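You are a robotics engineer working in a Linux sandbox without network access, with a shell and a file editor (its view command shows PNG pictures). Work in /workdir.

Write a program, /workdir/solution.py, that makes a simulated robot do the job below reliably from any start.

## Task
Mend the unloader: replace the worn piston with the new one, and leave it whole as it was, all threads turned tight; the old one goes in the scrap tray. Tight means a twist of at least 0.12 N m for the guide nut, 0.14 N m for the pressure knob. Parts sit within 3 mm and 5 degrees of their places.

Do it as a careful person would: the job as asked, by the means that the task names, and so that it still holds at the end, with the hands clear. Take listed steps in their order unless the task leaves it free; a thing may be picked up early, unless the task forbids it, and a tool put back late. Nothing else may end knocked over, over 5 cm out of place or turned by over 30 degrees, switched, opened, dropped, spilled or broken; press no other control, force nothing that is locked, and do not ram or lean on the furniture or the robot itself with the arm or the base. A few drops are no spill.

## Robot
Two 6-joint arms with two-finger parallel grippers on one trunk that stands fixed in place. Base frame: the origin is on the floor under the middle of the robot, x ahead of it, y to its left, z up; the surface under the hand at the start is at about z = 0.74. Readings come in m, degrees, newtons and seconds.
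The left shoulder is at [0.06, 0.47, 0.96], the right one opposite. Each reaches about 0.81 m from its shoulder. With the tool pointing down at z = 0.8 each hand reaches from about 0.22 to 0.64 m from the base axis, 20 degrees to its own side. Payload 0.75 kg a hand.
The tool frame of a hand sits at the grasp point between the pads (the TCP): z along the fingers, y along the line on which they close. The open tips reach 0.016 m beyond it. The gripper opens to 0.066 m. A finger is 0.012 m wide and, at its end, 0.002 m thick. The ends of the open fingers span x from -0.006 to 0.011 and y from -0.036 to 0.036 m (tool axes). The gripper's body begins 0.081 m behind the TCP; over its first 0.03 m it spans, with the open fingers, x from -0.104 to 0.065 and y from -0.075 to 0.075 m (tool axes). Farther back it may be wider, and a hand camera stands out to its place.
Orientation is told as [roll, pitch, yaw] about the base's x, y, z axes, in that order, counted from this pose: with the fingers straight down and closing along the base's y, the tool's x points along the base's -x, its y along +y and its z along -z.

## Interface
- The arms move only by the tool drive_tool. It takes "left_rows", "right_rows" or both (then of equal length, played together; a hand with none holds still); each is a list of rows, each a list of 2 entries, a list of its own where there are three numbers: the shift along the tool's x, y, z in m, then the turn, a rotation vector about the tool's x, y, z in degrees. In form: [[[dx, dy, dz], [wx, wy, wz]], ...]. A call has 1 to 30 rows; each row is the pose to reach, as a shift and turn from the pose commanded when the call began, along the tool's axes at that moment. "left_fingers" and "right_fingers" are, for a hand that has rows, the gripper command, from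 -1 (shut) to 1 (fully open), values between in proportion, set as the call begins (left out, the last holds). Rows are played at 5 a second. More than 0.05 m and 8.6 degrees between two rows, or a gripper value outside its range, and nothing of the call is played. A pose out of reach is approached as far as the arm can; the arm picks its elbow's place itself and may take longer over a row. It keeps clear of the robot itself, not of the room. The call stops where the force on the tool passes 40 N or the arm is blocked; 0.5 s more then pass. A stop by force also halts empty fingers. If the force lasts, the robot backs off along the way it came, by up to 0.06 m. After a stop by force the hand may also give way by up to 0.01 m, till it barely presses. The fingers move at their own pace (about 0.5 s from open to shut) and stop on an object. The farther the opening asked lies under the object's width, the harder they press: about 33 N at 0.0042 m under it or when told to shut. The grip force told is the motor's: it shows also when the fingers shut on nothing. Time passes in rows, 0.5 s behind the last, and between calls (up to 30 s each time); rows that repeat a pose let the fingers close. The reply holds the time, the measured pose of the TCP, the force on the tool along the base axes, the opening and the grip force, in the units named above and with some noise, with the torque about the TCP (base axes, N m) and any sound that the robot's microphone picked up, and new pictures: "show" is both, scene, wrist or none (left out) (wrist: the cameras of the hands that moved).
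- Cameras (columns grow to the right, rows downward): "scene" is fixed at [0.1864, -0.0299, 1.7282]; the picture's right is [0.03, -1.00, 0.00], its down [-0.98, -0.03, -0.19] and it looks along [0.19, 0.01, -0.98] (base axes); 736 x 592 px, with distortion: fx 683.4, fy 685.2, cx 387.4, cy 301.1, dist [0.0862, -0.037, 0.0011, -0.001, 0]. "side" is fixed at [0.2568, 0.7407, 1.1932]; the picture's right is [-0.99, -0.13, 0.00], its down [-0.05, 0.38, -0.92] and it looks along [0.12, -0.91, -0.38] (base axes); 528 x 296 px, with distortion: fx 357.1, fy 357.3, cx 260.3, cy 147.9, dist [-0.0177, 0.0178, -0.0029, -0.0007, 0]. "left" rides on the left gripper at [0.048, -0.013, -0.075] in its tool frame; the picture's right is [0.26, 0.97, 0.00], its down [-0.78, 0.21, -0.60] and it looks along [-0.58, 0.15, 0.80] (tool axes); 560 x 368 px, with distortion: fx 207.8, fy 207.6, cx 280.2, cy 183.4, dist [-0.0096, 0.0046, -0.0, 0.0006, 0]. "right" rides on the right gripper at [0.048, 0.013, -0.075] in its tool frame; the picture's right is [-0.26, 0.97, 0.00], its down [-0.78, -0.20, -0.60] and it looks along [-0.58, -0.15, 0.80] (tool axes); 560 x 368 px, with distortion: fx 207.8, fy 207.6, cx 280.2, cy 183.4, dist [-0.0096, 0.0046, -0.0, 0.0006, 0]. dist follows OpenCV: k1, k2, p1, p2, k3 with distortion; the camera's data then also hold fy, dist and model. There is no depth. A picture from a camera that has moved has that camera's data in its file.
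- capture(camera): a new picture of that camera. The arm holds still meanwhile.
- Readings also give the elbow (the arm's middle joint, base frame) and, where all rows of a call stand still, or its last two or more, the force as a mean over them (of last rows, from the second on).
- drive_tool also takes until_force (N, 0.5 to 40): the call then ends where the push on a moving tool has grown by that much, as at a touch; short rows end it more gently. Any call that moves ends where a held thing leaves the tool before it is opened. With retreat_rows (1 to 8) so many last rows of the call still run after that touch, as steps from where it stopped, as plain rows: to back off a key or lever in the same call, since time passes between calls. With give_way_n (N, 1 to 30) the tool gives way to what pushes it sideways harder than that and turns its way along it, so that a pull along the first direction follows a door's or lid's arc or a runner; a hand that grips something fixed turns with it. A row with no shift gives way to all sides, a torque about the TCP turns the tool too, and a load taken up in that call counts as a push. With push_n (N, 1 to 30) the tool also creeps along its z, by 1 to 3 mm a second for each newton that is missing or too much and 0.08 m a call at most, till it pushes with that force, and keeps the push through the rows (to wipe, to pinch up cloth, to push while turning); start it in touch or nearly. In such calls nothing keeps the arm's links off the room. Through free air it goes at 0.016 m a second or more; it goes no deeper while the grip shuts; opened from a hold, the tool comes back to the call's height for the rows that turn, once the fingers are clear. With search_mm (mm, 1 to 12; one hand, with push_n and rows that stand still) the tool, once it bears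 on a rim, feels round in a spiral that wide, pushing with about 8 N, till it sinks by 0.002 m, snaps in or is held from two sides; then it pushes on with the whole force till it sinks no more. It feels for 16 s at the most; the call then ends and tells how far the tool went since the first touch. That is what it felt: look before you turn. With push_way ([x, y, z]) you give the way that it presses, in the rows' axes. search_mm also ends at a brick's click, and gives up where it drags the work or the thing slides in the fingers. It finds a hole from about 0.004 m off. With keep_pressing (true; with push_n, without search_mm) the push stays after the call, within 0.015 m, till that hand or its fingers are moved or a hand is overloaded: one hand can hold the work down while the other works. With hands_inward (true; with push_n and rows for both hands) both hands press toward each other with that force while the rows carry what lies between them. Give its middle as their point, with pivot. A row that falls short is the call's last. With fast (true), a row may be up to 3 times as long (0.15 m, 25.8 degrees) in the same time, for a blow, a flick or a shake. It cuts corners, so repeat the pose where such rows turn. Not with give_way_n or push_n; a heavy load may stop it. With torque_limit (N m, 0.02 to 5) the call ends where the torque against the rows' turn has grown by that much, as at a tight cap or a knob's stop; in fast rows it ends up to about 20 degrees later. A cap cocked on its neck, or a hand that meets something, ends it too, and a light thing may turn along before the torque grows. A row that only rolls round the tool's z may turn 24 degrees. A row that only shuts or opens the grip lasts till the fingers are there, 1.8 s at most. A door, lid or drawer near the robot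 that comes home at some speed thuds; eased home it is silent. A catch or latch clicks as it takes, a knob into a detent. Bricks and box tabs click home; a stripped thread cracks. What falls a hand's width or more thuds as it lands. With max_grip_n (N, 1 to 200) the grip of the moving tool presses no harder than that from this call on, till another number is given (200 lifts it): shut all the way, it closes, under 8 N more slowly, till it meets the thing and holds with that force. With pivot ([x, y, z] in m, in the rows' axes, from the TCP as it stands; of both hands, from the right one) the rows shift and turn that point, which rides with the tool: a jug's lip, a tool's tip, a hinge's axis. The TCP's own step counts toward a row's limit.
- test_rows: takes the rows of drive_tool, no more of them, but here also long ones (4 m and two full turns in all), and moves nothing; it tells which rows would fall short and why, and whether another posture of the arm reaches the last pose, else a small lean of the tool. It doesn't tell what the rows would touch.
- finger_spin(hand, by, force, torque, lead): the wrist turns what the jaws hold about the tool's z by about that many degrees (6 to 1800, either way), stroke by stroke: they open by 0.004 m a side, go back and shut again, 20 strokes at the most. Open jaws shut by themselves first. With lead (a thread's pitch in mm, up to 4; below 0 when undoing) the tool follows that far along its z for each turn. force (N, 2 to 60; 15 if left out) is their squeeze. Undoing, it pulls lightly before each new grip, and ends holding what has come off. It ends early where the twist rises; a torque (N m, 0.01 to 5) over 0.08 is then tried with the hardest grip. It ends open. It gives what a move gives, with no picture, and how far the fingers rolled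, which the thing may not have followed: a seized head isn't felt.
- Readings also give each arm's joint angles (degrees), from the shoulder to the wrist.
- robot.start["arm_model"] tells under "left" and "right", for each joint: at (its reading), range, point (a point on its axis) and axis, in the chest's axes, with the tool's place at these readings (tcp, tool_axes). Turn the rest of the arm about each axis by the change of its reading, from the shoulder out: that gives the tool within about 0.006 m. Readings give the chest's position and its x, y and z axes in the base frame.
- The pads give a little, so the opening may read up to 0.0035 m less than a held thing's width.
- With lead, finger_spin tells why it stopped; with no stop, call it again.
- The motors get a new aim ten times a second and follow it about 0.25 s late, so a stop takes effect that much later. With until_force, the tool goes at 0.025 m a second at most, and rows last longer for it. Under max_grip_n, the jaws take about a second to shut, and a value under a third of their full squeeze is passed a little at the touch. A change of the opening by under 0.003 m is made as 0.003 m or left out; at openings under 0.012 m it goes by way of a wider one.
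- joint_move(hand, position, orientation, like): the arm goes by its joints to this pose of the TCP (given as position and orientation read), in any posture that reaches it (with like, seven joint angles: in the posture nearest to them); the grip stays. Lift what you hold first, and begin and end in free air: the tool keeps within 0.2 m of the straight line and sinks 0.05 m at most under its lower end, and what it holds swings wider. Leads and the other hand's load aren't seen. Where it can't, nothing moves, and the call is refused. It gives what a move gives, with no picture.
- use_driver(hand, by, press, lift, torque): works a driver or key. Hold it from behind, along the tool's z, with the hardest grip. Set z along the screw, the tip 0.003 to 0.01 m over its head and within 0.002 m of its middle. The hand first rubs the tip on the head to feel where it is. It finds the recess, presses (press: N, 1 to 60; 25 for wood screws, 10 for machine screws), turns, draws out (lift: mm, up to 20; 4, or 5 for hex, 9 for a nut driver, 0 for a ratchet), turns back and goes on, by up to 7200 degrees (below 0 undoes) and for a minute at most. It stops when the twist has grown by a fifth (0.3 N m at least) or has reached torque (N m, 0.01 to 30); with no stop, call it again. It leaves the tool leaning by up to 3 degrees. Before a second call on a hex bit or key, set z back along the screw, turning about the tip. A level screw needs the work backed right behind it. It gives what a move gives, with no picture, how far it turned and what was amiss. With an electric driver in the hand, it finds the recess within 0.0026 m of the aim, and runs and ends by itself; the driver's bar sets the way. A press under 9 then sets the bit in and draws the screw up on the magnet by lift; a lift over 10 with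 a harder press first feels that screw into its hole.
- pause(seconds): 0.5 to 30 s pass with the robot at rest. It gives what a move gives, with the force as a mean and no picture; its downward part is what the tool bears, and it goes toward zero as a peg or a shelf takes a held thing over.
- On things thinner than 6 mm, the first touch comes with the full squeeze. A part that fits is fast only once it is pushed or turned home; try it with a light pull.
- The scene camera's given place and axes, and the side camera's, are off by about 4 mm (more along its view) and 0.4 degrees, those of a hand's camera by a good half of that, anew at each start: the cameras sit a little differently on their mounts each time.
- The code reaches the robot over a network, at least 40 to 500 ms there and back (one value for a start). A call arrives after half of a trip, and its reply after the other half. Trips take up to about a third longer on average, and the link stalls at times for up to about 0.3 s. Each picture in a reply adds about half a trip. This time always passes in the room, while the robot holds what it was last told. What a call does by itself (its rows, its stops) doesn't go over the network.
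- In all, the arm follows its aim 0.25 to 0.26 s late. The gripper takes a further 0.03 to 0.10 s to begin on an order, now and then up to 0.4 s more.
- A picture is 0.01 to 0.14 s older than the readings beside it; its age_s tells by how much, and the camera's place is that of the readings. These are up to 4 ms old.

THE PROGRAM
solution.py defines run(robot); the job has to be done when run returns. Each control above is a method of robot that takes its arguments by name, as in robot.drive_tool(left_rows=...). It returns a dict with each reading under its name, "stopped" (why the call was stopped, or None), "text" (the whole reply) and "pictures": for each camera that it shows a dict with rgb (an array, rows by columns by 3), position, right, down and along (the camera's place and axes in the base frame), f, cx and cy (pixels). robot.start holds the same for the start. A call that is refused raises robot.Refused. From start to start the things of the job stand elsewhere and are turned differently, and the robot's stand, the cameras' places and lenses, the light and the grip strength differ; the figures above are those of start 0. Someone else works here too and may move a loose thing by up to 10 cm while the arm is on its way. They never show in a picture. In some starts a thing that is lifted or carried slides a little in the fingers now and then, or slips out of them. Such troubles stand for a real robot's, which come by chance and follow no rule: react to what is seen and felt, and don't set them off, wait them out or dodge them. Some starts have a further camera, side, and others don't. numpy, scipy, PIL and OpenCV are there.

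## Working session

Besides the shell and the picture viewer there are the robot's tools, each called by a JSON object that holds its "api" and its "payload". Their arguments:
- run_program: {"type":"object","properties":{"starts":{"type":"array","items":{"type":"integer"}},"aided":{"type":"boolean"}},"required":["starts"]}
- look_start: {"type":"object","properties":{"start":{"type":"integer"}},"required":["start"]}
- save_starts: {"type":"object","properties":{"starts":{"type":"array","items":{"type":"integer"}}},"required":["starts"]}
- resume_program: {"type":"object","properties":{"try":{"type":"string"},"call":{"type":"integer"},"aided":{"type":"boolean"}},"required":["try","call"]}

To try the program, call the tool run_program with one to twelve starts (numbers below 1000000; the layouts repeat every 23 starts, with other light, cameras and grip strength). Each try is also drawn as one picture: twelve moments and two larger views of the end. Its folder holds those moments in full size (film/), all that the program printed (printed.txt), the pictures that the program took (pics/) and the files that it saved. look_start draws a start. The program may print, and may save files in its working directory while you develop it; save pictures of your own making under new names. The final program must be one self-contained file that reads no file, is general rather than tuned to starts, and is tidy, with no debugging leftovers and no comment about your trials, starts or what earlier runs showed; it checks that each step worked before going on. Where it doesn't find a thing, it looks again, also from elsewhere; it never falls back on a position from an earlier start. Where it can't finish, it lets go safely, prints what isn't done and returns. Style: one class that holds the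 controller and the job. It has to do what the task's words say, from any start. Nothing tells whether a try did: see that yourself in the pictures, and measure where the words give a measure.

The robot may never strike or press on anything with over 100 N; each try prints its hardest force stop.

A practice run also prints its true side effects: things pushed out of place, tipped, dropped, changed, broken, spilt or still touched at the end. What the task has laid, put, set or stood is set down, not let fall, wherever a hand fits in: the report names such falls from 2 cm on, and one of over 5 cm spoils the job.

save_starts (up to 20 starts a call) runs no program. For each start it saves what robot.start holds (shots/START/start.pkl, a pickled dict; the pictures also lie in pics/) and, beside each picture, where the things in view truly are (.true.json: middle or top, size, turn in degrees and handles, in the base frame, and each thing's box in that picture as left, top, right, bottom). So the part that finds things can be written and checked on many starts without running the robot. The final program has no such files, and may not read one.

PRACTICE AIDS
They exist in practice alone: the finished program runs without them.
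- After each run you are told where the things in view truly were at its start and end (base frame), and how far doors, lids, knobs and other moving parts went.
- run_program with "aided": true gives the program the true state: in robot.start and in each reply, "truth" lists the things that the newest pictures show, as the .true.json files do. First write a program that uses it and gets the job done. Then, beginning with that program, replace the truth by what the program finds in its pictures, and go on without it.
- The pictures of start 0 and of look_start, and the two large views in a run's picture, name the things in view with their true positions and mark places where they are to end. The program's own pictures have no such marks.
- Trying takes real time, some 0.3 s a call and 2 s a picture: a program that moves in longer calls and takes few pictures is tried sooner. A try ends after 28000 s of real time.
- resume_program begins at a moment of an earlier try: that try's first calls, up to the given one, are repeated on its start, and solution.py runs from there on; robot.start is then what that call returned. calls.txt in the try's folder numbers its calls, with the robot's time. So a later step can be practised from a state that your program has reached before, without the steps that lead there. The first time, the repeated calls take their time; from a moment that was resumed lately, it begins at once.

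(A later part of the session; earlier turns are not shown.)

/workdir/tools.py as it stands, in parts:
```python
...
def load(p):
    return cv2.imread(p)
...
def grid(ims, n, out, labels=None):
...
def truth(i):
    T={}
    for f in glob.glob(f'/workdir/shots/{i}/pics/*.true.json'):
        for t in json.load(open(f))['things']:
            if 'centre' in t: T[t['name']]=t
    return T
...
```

```bash
cd /workdir; cut -c1-220 runs/016_start0/dev.txt | grep -v collar | sed 's/tilt \[[^]]*\]//; s/elbow.*//; s/\[0.0[0-9, .]*\]//'
```

```text
[440 632s 1r]  tcp [-0.76  0.03 82.69]  yaw 34 open 23.2 grip 19.2 F [-0.5, -1.9, 1.3] M [-0.01, 0.2, 0.19] 
[443 636s 5r] [0, 0, 135] tcp [  0.13   0.99 133.94]  yaw 38 open 40.2 grip 0.1 F [1.6, 2.0, 0.4] M [-0.13, 0.23, -0.03] 
[444 638s 7r] [-9, -101, 135] tcp [  -6.19 -104.01  134.13]  yaw 46 open 40.2 grip 0.0 F [0.4, 0.4, -0.7] M [0.15, -0.09, 0.01] 
[445 640s 9r] [-9, -101, 60] tcp [ -8.96 -98.82  62.86]  yaw 45 open 40.2 grip 0.1 F [1.1, 0.8, -0.3] M [0.07, 0.07, -0.05] 
[446 640s 10r]     valve spring [  -9. -101.   16.]  yaw -90.0 tilt 0 [0.74, 0.772]
[449 645s 14r] [-9, -101, 27] tcp [  -8.61 -100.75   26.46]  yaw 45 open 40.2 grip 0.1 F [-4.7, -4.4, 0.0] M [0.2, -0.13, -0.03] 
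[450 647s 16r] shut tcp [  -9.27 -101.3    26.47]  yaw 45 open 19.8 grip 13.3 F [-5.0, -4.7, 0.3] M [0.24, -0.15, -0.02] 
[452 650s 19r] [-9, -101, 145] tcp [ -10.5  -100.98  144.84]  yaw 45 open 19.8 grip 12.8 F [-1.2, -1.9, -0.4] M [0.16, -0.08, 0.01] 
[453 652s 22r]  tcp [  0.32   0.37 137.1 ]  yaw 45 open 19.8 grip 12.4 F [-5.9, -7.0, 0.3] M [-0.04, 0.05, -0.03] 
[454 652s 23r]     valve spring [  0.   0. 127.]  yaw -90.0 tilt 0 [0.851, 0.883]
[454 652s 23r] --- 2 45
[460 661s 33r] [1.4, 1.4, 134.5] tcp [  1.44   1.   133.91]  yaw 46 open 19.8 grip 13.5 F [0.4, -0.1, -0.8] M [-0.16, 0.17, 0.01] 
[461 663s 35r] [1.4, 1.4, 122.5] tcp [  1.81   1.59 123.81]  yaw 46 open 19.8 grip 12.8 F [1.8, 1.2, -0.3] M [0.07, -0.01, 0.04] 
[462 663s 36r]     valve spring [  2.   1. 114.]  yaw -89.0 tilt 0 [0.838, 0.87]
[463 665s 37r] [1.4, 1.4, 138.5] tcp [  1.37   0.89 138.01]  yaw 46 open 19.8 grip 13.2 F [-7.7, -8.4, -1.6] M [0.16, -0.13, 0.02] 
[463 665s 37r] --- 2 135
[468 672s 44r] [-1.4, 1.4, 134.5] tcp [ -0.93   1.43 133.75]  yaw 46 open 19.8 grip 13.1 F [1.0, 0.6, 0.3] M [-0.15, 0.15, -0.03] 
[469 674s 46r] [-1.4, 1.4, 122.5] tcp [ -0.88   1.73 120.64]  yaw 46 open 19.8 grip 12.9 F [3.9, 5.3, -1.0] M [0.0, 0.05, -0.02] 
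[470 674s 47r]     valve spring [ -1.   1. 111.]  yaw -89.0 tilt 0 [0.835, 0.867]
[471 676s 49r] [-1.4, 1.4, 138.5] tcp [ -2.45  -0.23 138.78]  yaw 46 open 19.8 grip 12.8 F [-0.7, 0.1, -1.0] M [0.13, -0.1, -0.01] 
[471 676s 49r] --- 3 225
[474 680s 54r] [-2.1, -2.1, 134.5] tcp [ -2.44  -1.62 135.13]  yaw 46 open 19.8 grip 13.2 F [-8.4, -9.1, -2.5] M [0.19, -0.14, 0.02] 
[475 682s 56r] [-2.1, -2.1, 122.5] tcp [ -2.39  -1.09 121.84]  yaw 46 open 19.8 grip 13.0 F [-4.8, -4.9, -3.5] M [0.22, -0.16, 0.0] 
[476 682s 57r]     valve spring [ -2.  -1. 112.]  yaw -89.0 tilt 0 [0.836, 0.868]
[477 684s 59r] [-2.1, -2.1, 138.5] tcp [ -2.95  -2.32 137.45]  yaw 46 open 19.8 grip 12.8 F [-4.8, -5.0, -1.3] M [0.14, -0.08, 0.02] 
[477 684s 59r] --- 3 315
[481 690s 65r] [2.1, -2.1, 134.5] tcp [  1.46  -2.11 133.32]  yaw 46 open 19.8 grip 13.0 F [-1.6, -0.2, -0.8] M [0.19, -0.15, 0.0] 
[482 692s 67r] [2.1, -2.1, 122.5] tcp [  1.92  -0.83 122.02]  yaw 46 open 19.8 grip 12.8 F [1.3, 1.8, -0.6] M [-0.03, 0.04, 0.0] 
[483 692s 68r]     valve spring [  2.  -1. 112.]  yaw -89.0 tilt 0 [0.836, 0.868]
[484 694s 70r] [2.1, -2.1, 138.5] tcp [ -0.53  -2.6  135.23]  yaw 46 open 19.8 grip 12.8 F [-0.5, 0.0, -0.8] M [0.18, -0.14, -0.02] 
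[484 694s 70r] --- 0 0
[485 695s 71r]  tcp [ -0.26  -0.5  134.21]  yaw 46 open 19.8 grip 13.0 F [-6.5, -7.5, -1.7] M [0.16, -0.14, 0.02] 
[486 697s 74r]  tcp [  0.04   0.54 123.56]  yaw 46 open 19.8 grip 12.6 F [3.3, 2.4, 1.8] M [-0.17, 0.13, 0.0] 
[487 697s 75r]     valve spring [  0.   0. 114.]  yaw -89.0 tilt 0 [0.838, 0.87]
[488 700s 77r]  tcp [ -0.28   0.59 105.14]  yaw 46 open 19.8 grip 12.6 F [1.0, 1.4, 0.7] M [-0.15, 0.13, -0.03] 
[490 703s 79r] [0, 0, 140] tcp [ -0.88  -0.14 139.84]  yaw 46 open 39.8 grip 0.0 F [4.4, 4.1, 0.7] M [-0.04, 0.07, 0.02] 
[492 704s 81r]     valve spring [ 0.  0. 95.]  yaw -89.0 tilt 0 [0.819, 0.851]
[493 707s 83r] [42, -139, 140] tcp [  41.54 -139.83  140.06]  yaw 45 open 64.0 grip 0.2 F [-2.7, -2.9, -2.4] M [0.04, -0.23, 0.06] 
[494 709s 84r] [42, -139, 100] tcp [  44.37 -137.6   102.3 ]  yaw 45 open 64.0 grip 0.0 F [-5.2, -5.0, -0.4] M [0.16, -0.17, -0.04] 
[495 709s 85r]     pressure knob [  42. -140.   33.]  yaw -146.0 tilt 0 [0.74, 0.806]
[499 716s 89r] [42, -139, 45] tcp [  42.17 -138.5    45.19]  yaw 45 open 64.0 grip 0.0 F [5.2, 1.4, -0.2] M [-0.14, 0.13, 0.05] 
[500 717s 91r] shut tcp [  41.57 -138.98   45.36]  yaw 45 open 39.0 grip 23.2 F [-4.3, -3.1, -0.6] M [0.21, -0.14, -0.01] 
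[502 720s 94r] [42.0, -139.0, 165.4] tcp [  41.57 -138.36  166.82]  yaw 45 open 39.0 grip 22.9 F [0.7, -0.3, -0.1] M [-0.17, 0.14, 0.03] 
[503 722s 97r]  tcp [ -1.88   0.24 160.89]  yaw 45 open 39.0 grip 22.8 F [3.2, 2.8, 1.0] M [-0.12, 0.15, 0.0] 
[504 722s 98r]     pressure knob [ -1.   0. 149.]  yaw -147.0 tilt 0 [0.856, 0.922]
[504 722s 98r] saved n
[504 722s 98r] --- 3 45
[505 724s 100r] [2.1, 2.1, 161.4] tcp [  2.66   1.75 161.11]  yaw 46 open 39.0 grip 22.7 F [-3.2, -3.2, -1.3] M [-0.02, -0.09, 0.01] 
[506 726s 102r] [2.1, 2.1, 140.4] tcp [  3.14   2.34 141.61]  yaw 46 open 39.0 grip 23.1 F [-9.2, -9.9, -1.3] M [0.18, -0.16, 0.0] 
[507 729s 105r] [2.1, 2.1, 117.4] tcp [  5.62   3.68 122.37]  yaw 46 open 39.0 grip 22.3 F [4.6, 4.3, 4.5] M [0.11, -0.06, -0.01] 
[508 731s 108r] [2.1, 2.1, 105.4] tcp [  4.02   3.35 108.46]  yaw 46 open 39.0 grip 23.0 F [-8.0, -7.9, -3.1] M [0.23, -0.19, -0.01] 
[509 733s 111r] [2.1, 2.1, 100.4] tcp [  4.08   3.32 105.29]  yaw 46 open 39.0 grip 22.5 F [-7.0, -7.3, 0.0] M [0.2, -0.22, 0.01] 
[510 733s 112r]     pressure knob [ 4.  3. 93.]  yaw -148.0 tilt 10 [0.797, 0.87]
[511 735s 115r] [2.1, 2.1, 161.4] tcp [  1.97   1.27 159.55]  yaw 46 open 39.0 grip 22.6 F [-8.2, -8.7, -3.4] M [0.19, -0.09, 0.0] 
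[511 735s 115r] --- 3 135
[514 739s 121r] [-2.1, 2.1, 161.4] tcp [ -2.12   2.02 162.58]  yaw 46 open 39.0 grip 22.4 F [-8.1, -8.5, -2.2] M [0.18, -0.11, 0.02] 
[515 742s 123r] [-2.1, 2.1, 140.4] tcp [ -1.4    1.73 142.42]  yaw 46 open 39.0 grip 22.7 F [-6.5, -6.4, -2.8] M [0.18, -0.12, 0.0] 
[516 744s 127r] [-2.1, 2.1, 117.4] tcp [  1.83   3.15 121.76]  yaw 46 open 39.0 grip 22.2 F [-7.3, -9.0, -3.3] M [0.3, -0.23, 0.05] 
[517 746s 130r] [-2.1, 2.1, 105.4] tcp [  2.89   3.04 108.97]  yaw 46 open 39.0 grip 22.9 F [1.2, 1.1, -1.2] M [0.3, -0.19, 0.02] 
[518 748s 133r] [-2.1, 2.1, 100.4] tcp [  2.63   2.88 104.67]  yaw 46 open 39.0 grip 22.5 F [-2.3, -1.9, 0.9] M [0.31, -0.17, -0.02] 
[519 748s 134r]     pressure knob [ 3.  3. 93.]  yaw -148.0 tilt 8 [0.797, 0.869]
[520 750s 138r] [-2.1, 2.1, 161.4] tcp [ -0.37   0.8  164.87]  yaw 46 open 39.0 grip 21.9 F [-4.7, -5.7, -2.1] M [0.05, -0.08, 0.04] 
[520 750s 138r] --- 0 0
[524 756s 144r]  tcp [ -0.44   0.47 161.73]  yaw 46 open 38.8 grip 23.4 F [-4.6, -5.5, -1.5] M [0.05, -0.04, 0.0] 
[525 758s 147r]  tcp [ -0.37   0.57 137.95]  yaw 46 open 38.8 grip 22.8 F [-3.2, -1.5, -1.8] M [0.17, -0.1, 0.02] 
[526 760s 150r]  tcp [  0.91   1.83 115.16]  yaw 46 open 38.8 grip 22.4 F [8.7, 10.3, 1.1] M [-0.1, 0.07, -0.02] 
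[527 762s 152r]  tcp [  1.59   1.72 105.97]  yaw 46 open 38.8 grip 22.8 F [2.5, 3.2, -0.3] M [0.14, -0.11, 0.05] 
[528 764s 155r]  tcp [  1.51   1.36 103.65]  yaw 46 open 38.8 grip 22.6 F [-6.2, -6.0, 1.7] M [0.2, -0.18, 0.04] 
[529 764s 156r]     pressure knob [ 2.  1. 92.]  yaw -147.0 tilt 4 [0.798, 0.867]
[529 764s 156r] saved o
[530 765s 158r]  tcp [  1.27   1.22 105.57]  yaw 46 open 38.8 grip 22.8 F [-8.7, -8.9, -0.9] M [0.27, -0.2, 0.0] 
[534 772s 163r]  tcp [  0.24   0.09 102.34]  yaw -149 open 54.0 grip 0.1 F [-5.9, -6.2, -0.3] M [0.16, -0.12, 0.02] 
[535 773s 166r] shut tcp [ -0.57   0.37 102.34]  yaw -149 open 40.2 grip 19.4 F [-5.1, -6.2, -0.7] M [0.22, -0.08, 0.0] 
[536 777s 170r] rolled 330 tcp [ -0.18   0.17 101.04]  yaw -118 open 40.2 grip 19.7 F [-1.3, -0.5, 0.1] M [0.21, -0.22, 0.08] 
[537 777s 171r]     pressure knob [ 0.  0. 90.]  yaw -117.0 tilt 0 [0.797, 0.863]
[538 779s 172r]  tcp [ -0.28   0.16 101.06]  yaw -118 open 40.2 grip 19.4 F [-1.3, -0.7, 0.0] M [0.16, -0.12, 0.01] 
[541 785s 176r]  tcp [ -0.09   0.25 101.25]  yaw -148 open 54.2 grip 0.1 F [-1.1, -0.7, -0.6] M [0.01, 0.0, 0.02] 
[542 786s 177r] shut tcp [ -0.7    0.45 101.22]  yaw -148 open 40.2 grip 18.8 F [-0.4, -0.4, -0.1] M [-0.05, 0.08, 0.01] 
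[543 790s 181r] rolled 330 tcp [  0.01  -0.02 100.02]  yaw -118 open 40.2 grip 18.7 F [3.0, 4.9, 1.5] M [-0.12, 0.17, 0.02] 
[544 790s 182r]     pressure knob [ 0.  0. 88.]  yaw -86.0 tilt 0 [0.795, 0.861]
[545 792s 184r]  tcp [ -0.01  -0.02 100.12]  yaw -118 open 40.2 grip 19.0 F [-8.8, -9.8, -0.6] M [0.16, -0.21, 0.02] 
[548 798s 188r]  tcp [ 0.12 -0.12 98.84]  yaw -149 open 54.2 grip 0.1 F [-5.4, -6.1, -1.2] M [0.19, -0.15, -0.01] 
[549 800s 190r] shut tcp [-0.21  0.39 98.91]  yaw -148 open 40.0 grip 19.0 F [-4.9, -6.5, 0.5] M [0.13, -0.14, -0.01] 
[550 805s 196r] rolled 330 tcp [ 0.11  0.07 97.73]  yaw -118 open 40.0 grip 18.8 F [-1.5, -2.7, -2.2] M [0.22, -0.15, 0.02] 
[551 805s 197r]     pressure knob [ 0.  0. 87.]  yaw -55.0 tilt 0 [0.794, 0.86]
[552 807s 199r]  tcp [ 0.21  0.09 97.64]  yaw -118 open 40.0 grip 19.2 F [-4.2, -5.0, -0.1] M [0.14, 0.0, -0.01] 
[555 813s 203r]  tcp [-0.07  0.12 97.63]  yaw -149 open 54.0 grip 0.1 F [0.6, 0.8, 0.5] M [0.05, -0.01, 0.0] 
[556 814s 205r] shut tcp [-0.1   0.69 98.44]  yaw -149 open 40.0 grip 19.0 F [-2.7, -2.5, 0.4] M [0.01, 0.05, -0.03] 
[557 820s 210r] rolled 330 tcp [ 0.1   0.49 97.12]  yaw -118 open 40.0 grip 19.3 F [-2.6, -3.0, -0.7] M [0.28, 0.0, 0.01] 
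[558 820s 211r]     pressure knob [ 0.  0. 86.]  yaw -25.0 tilt 0 [0.793, 0.859]
[559 821s 213r]  tcp [ 0.12  0.39 97.15]  yaw -118 open 40.0 grip 19.3 F [3.0, 2.4, -0.3] M [-0.06, 0.04, 0.01] 
[563 828s 217r]  tcp [-0.56 -0.4  97.79]  yaw -148 open 54.0 grip 0.1 F [2.3, 2.1, 1.1] M [-0.13, 0.17, 0.0] 
[564 830s 218r] shut tcp [-0.32  0.27 98.21]  yaw -148 open 40.0 grip 18.2 F [-3.1, -4.2, 0.3] M [0.06, -0.01, 0.0] 
[565 832s 220r] drive_tool {'torque_limit': 0.08} >> stopped in row 6 (right hand): the torque grew by the amount asked; the commanded pose is now the measured one
[565 832s 220r] rolled 117 tcp [ 0.19  1.11 97.85]  yaw 94 open 39.6 grip 17.1 F [-0.8, 0.7, 0.7] M [0.05, -0.19, -0.21] 
[566 832s 221r]     pressure knob [ 0.  0. 85.]  yaw -137.0 tilt 0 [0.792, 0.858]
[566 832s 222r] saved p
[568 834s 223r] j6 -47.6 aim -44.6 tcp [ 0.2   1.1  97.85]  yaw 94 open 39.2 grip 32.4 F [-0.7, -1.7, 0.1] M [0.23, -0.15, 0.21] 
[569 835s 224r] j6 -44.4 aim -41.6 tcp [ 0.08  0.56 97.74]  yaw 91 open 39.0 grip 31.1 F [-2.4, -3.7, -0.1] M [0.13, -0.16, 0.23] 
[570 836s 225r] j6 -42.0 aim -38.6 tcp [ 0.17  0.64 97.64]  yaw 89 open 39.0 grip 31.2 F [7.2, 7.1, 3.2] M [-0.28, 0.08, 0.25] 
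[571 837s 226r] j6 -39.0 aim -35.6 tcp [ 0.06  0.65 97.73]  yaw 86 open 39.0 grip 31.0 F [-2.6, -3.3, 0.5] M [0.16, -0.18, 0.29] 
[572 838s 226r] j6 -36.0 aim -32.6 tcp [ 0.08  0.65 97.72]  yaw 83 open 39.0 grip 31.6 F [-7.6, -8.4, -1.1] M [0.2, -0.21, 0.27] 
[573 838s 227r]     pressure knob [ 0.  0. 85.]  yaw -146.0 tilt 0 [0.792, 0.858]
[574 839s 228r] j6 -33.1 aim -29.6 tcp [ 0.1   0.78 97.62]  yaw 80 open 38.8 grip 31.2 F [2.2, 1.0, 0.5] M  
[575 840s 229r] j6 -31.2 aim -26.6 tcp [ 0.09  0.75 97.73]  yaw 78 open 38.8 grip 30.1 F [1.8, 0.8, -0.3] M [-0.04, 0.09, 0.47] 
[576 841s 230r] j6 -28.9 aim -23.6 tcp [ 0.17  0.57 97.71]  yaw 76 open 38.8 grip 30.0 F [-3.8, -5.6, -0.2] M [0.2, -0.14, 0.6] 
[577 841s 231r] j6 -27.1 aim -20.6 tcp [ 0.18  0.47 97.71]  yaw 74 open 38.8 grip 30.9 F [0.1, -1.4, -0.4] M [-0.02, -0.04, 0.74] 
[578 842s 232r] j6 -23.9 aim -17.6 tcp [ 0.25  0.47 97.63]  yaw 71 open 39.2 grip 31.8 F [7.3, 6.7, 5.2] M [-0.16, 0.28, 0.77] 
[579 842s 233r]     pressure knob [ 0.  0. 85.]  yaw -149.0 tilt 0 [0.792, 0.858]
[580 843s 234r] j6 -21.3 aim -14.6 tcp [ 0.13 -0.07 97.81]  yaw 68 open 39.4 grip 33.1 F [-0.4, -3.4, 0.8] M [0.06, -0.12, 0.79] 
[581 844s 234r] j6 -17.9 aim -11.6 tcp [-0.23 -0.73 97.49]  yaw 65 open 39.6 grip 33.4 F [0.4, -1.6, 4.2] M [0.19, 0.04, 0.79] 
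[582 845s 235r] j6 -14.7 aim -8.6 tcp [-0.81 -1.28 97.45]  yaw 61 open 39.6 grip 33.1 F [1.3, -0.1, 5.0] M [0.17, 0.04, 0.74] 
[583 846s 236r] j6 -12.5 aim -5.6 tcp [-1.31 -1.76 97.45]  yaw 59 open 39.4 grip 32.4 F [2.9, -0.1, 6.2] M  
[584 847s 237r] j6 -7.7 aim -2.6 tcp [-2.7  -2.87 97.43]  yaw 54 open 38.8 grip 30.0 F [-4.7, -6.3, 4.7] M [0.06, -0.1, 0.66] 
[585 847s 238r]     pressure knob [ 0.  0. 85.]  yaw -149.0 tilt 0 [0.792, 0.858]
[586 848s 238r] j6 -5.6 aim 0.4 tcp [-3.26 -3.29 97.4 ]  yaw 52 open 38.4 grip 30.1 F [-10.2, -12.9, 3.0] M [0.23, 0.02, 0.72] 
[587 848s 239r] j6 -3.1 aim 3.4 tcp [-3.55 -3.63 97.21]  yaw 50 open 38.6 grip 29.7 F [-1.6, -3.0, 7.0] M [-0.09, 0.11, 0.84] 
[588 849s 240r] j6 3.1 aim 6.4 tcp [-2.89 -2.44 97.34]  yaw 44 open 38.8 grip 30.6 F [-0.2, -2.4, 4.2] M [-0.32, 0.29, 0.25] 
[589 850s 241r] j6 5.1 aim 9.4 tcp [-2.46 -2.01 97.35]  yaw 42 open 38.8 grip 30.4 F [-5.7, -7.7, 3.2] M [-0.21, 0.3, 0.4] 
[590 851s 242r] j6 7.3 aim 12.4 tcp [-2.18 -1.55 97.37]  yaw 39 open 39.0 grip 30.9 F [-2.7, -3.8, 2.7] M [-0.22, 0.31, 0.62] 
[591 851s 243r]     pressure knob [ 0.  0. 85.]  yaw -149.0 tilt 0 [0.792, 0.858]
[592 852s 243r] j6 8.7 aim 15.4 tcp [-2.26 -1.43 97.38]  yaw 38 open 39.2 grip 31.4 F [-7.9, -10.1, -0.2] M [0.02, -0.14, 0.78] 
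[593 853s 244r] j6 12.3 aim 18.4 tcp [-2.55 -1.32 97.38]  yaw 34 open 39.2 grip 31.5 F [-9.1, -9.9, 0.9] M [0.0, -0.2, 0.75] 
[594 854s 245r] j6 14.4 aim 21.4 tcp [-2.96 -1.33 97.19]  yaw 32 open 39.0 grip 31.6 F [-6.8, -8.7, 3.5] M [-0.06, 0.27, 0.87] 
[595 854s 246r] j6 18.7 aim 24.4 tcp [-4.14 -1.39 97.27]  yaw 28 open 39.0 grip 30.6 F [-6.3, -8.2, 5.5] M [0.15, -0.11, 0.61] 
[596 855s 247r] j6 21.9 aim 27.4 tcp [-4.9  -1.13 97.05]  yaw 25 open 38.4 grip 29.4 F [0.3, 0.4, 8.3] M  
[597 855s 248r]     pressure knob [ 0.  0. 85.]  yaw -149.0 tilt 0 [0.792, 0.858]
[598 856s 249r] j6 24.1 aim 30.4 tcp [-5.56 -1.29 97.33]  yaw 23 open 38.2 grip 28.2 F [-5.0, -5.8, 5.2] M [0.17, -0.03, 0.75] 
[599 857s 250r] j6 27.3 aim 33.4 tcp [-6.41 -1.4  97.24]  yaw 20 open 38.2 grip 28.8 F [-10.7, -12.8, 5.3] M [0.11, -0.06, 0.79] 
[600 858s 251r] j6 30.1 aim 36.4 tcp [-6.65 -1.38 96.96]  yaw 17 open 38.4 grip 29.7 F [-11.1, -12.4, 5.4] M [0.28, -0.01, 0.78] 
[601 859s 252r] j6 32.0 aim 39.4 tcp [-7.59 -1.19 96.75]  yaw 15 open 38.0 grip 27.6 F [-9.2, -11.0, 4.1] M [0.22, 0.37, 0.92] 
[602 860s 253r] j6 38.4 aim 42.4 tcp [-5.77 -0.2  96.89]  yaw 9 open 38.4 grip 28.8 F [-9.1, -9.4, 1.5] M [0.2, -0.14, 0.41] 
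[603 860s 254r]     pressure knob [ 0.  0. 85.]  yaw -149.0 tilt 0 [0.792, 0.858]
```

```bash
cd /workdir; python - <<'EOF'
from tools import *
np.set_printoptions(precision=3)
for i in range(23):
    T=truth(i); T2=truth(i+23) if i+23<40 else {}
    T={**T2,**T}
    k=np.array(T['pressure knob']['centre']) if 'pressure knob' in T else None
    if k is None: print(i,'noknob',list(T)); continue
    sh=np.array([.06,-.47 if k[1]<0 else .47]); ot=sh*[1,-1]
    s=f"{i:2d} valve {k[:2]} r={np.linalg.norm(k[:2]-sh):.3f}"
    if 'new piston' in T:
        p=np.array(T['new piston']['centre'])[:2]; s+=f" pist {p} r={np.linalg.norm(p-sh):.3f} o={np.linalg.norm(p-ot):.3f} d={np.linalg.norm(p-k[:2]):.3f}"
    if 'scrap tray' in T:
        p=np.array(T['scrap tray']['centre'])[:2]; s+=f" tray {p} r={np.linalg.norm(p-sh):.3f} y{T['scrap tray']['yaw']:.0f}"
    if 'leaflet' in T:
        p=np.array(T['leaflet']['centre']); s+=f" leaf {p[:2]-k[:2]} y{T['leaflet']['yaw']:.0f}"
    print(s)
print(truth(0)['leaflet'],truth(0)['scrap tray'])
grid([load(f'shots/{i}/pics/000_side.png') for i in (0,7,16,19)],2,'v/a.png')
EOF
```

```text
 0 valve [ 0.44 -0.07] r=0.552 pist [ 0.332 -0.15 ] r=0.420 o=0.677 d=0.134 tray [0.385 0.146] r=0.696 y-81 leaf [ 0.259 -0.057] y-98
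 1 valve [0.44 0.13] r=0.510 pist [0.401 0.036] r=0.552 o=0.610 d=0.102 tray [0.414 0.326] r=0.382 y-60 leaf [ 0.208 -0.04 ] y-89
 2 valve [0.44 0.03] r=0.581 pist [ 0.411 -0.188] r=0.746 o=0.450 d=0.220 tray [0.352 0.17 ] r=0.419 y-65 leaf [0.188 0.079] y-84
 3 valve [ 0.44 -0.02] r=0.589 pist [ 0.276 -0.168] r=0.371 o=0.674 d=0.221 tray [0.375 0.133] r=0.680 y-98 leaf [ 0.198 -0.06 ] y-93
 4 valve [ 0.44 -0.02] r=0.589 pist [ 0.452 -0.162] r=0.499 o=0.744 d=0.143 tray [0.362 0.184] r=0.720 y-53 leaf [ 0.208 -0.04 ] y-101
 5 valve [0.44 0.03] r=0.581 pist [ 0.303 -0.115] r=0.633 o=0.430 d=0.199 tray [0.402 0.218] r=0.425 y-119 leaf [ 0.209 -0.076] y-85
 6 valve [ 0.44 -0.02] r=0.589 pist [0.315 0.009] r=0.543 o=0.527 d=0.128 tray [0.421 0.135] r=0.705 y-66 leaf [ 0.252 -0.006] y-102
 7 valve [0.49 0.08] r=0.581 pist [0.389 0.147] r=0.461 o=0.699 d=0.121 tray [0.419 0.246] r=0.423 y-89 leaf [ 0.21 -0.01] y-75
 8 valve [ 0.44 -0.07] r=0.552 pist [0.497 0.045] r=0.675 o=0.610 d=0.128 tray [0.371 0.113] r=0.661 y-126 leaf [0.255 0.002] y-99
 9 valve [ 0.44 -0.07] r=0.552 pist [ 0.298 -0.027] r=0.503 o=0.551 d=0.148 tray [0.365 0.103] r=0.649 y-87 leaf [ 0.195 -0.12 ] y-84
10 valve [0.49 0.13] r=0.548 pist [ 0.493 -0.006] r=0.643 o=0.635 d=0.136 tray [0.359 0.293] r=0.347 y-93 leaf [0.239 0.07 ] y-103
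11 valve [ 0.44 -0.07] r=0.552 pist [ 0.289 -0.037] r=0.490 o=0.556 d=0.155 tray [0.382 0.118] r=0.670 y-95 leaf [0.261 0.075] y-92
12 valve [0.44 0.03] r=0.581 pist [ 0.309 -0.031] r=0.559 o=0.505 d=0.145 tray [0.392 0.221] r=0.415 y-121 leaf [ 0.28  -0.126] y-85
13 valve [0.44 0.03] r=0.581 pist [ 0.462 -0.115] r=0.710 o=0.536 d=0.147 tray [0.373 0.205] r=0.410 y-74 leaf [ 0.204 -0.107] y-84
14 valve [0.44 0.08] r=0.545 pist [ 0.284 -0.103] r=0.615 o=0.430 d=0.240 tray [0.414 0.28 ] r=0.402 y-88 leaf [ 0.219 -0.072] y-106
15 valve [0.44 0.03] r=0.581 pist [0.306 0.003] r=0.528 o=0.533 d=0.137 tray [0.387 0.199] r=0.425 y-93 leaf [0.262 0.009] y-74
16 valve [0.44 0.13] r=0.510 pist [0.431 0.056] r=0.556 o=0.644 d=0.075 tray [0.359 0.281] r=0.354 y-68 leaf [0.26  0.085] y-91
17 valve [ 0.44 -0.07] r=0.552 pist [ 0.429 -0.144] r=0.492 o=0.716 d=0.075 tray [0.391 0.135] r=0.690 y-87
18 valve [0.44 0.08] r=0.545 pist [0.454 0.001] r=0.613 o=0.614 d=0.080 tray [0.422 0.298] r=0.401 y-72 leaf [ 0.175 -0.102] y-90
19 valve [ 0.49 -0.07] r=0.587 pist [ 0.481 -0.195] r=0.503 o=0.787 d=0.125 tray [0.474 0.121] r=0.722 y-81
20 valve [0.49 0.08] r=0.581 pist [ 0.425 -0.181] r=0.746 o=0.466 d=0.269 tray [0.356 0.181] r=0.414 y-111
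21 valve [0.49 0.08] r=0.581 pist [0.357 0.105] r=0.471 o=0.647 d=0.135 tray [0.438 0.274] r=0.426 y-91
22 valve [ 0.44 -0.07] r=0.552 pist [ 0.397 -0.166] r=0.454 o=0.720 d=0.105 tray [0.455 0.144] r=0.730 y-86 leaf [ 0.271 -0.13 ] y-107
{'name': 'leaflet', 'centre': [0.699, -0.127, 0.873], 'size': [0.42, 0.193, 0.265], 'yaw': -98.0, 'tilt': 0, 'foot_top_z': [0.74, 1.005], 'box': [-4, 189, 238, 369]} {'name': 'scrap tray', 'centre': [0.385, 0.146, 0.753], 'size': [0.12, 0.15, 0.026], 'yaw': -81.0, 'tilt': 0, 'foot_top_z': [0.74, 0.766], 'box': [253, 58, 334, 156]}
```

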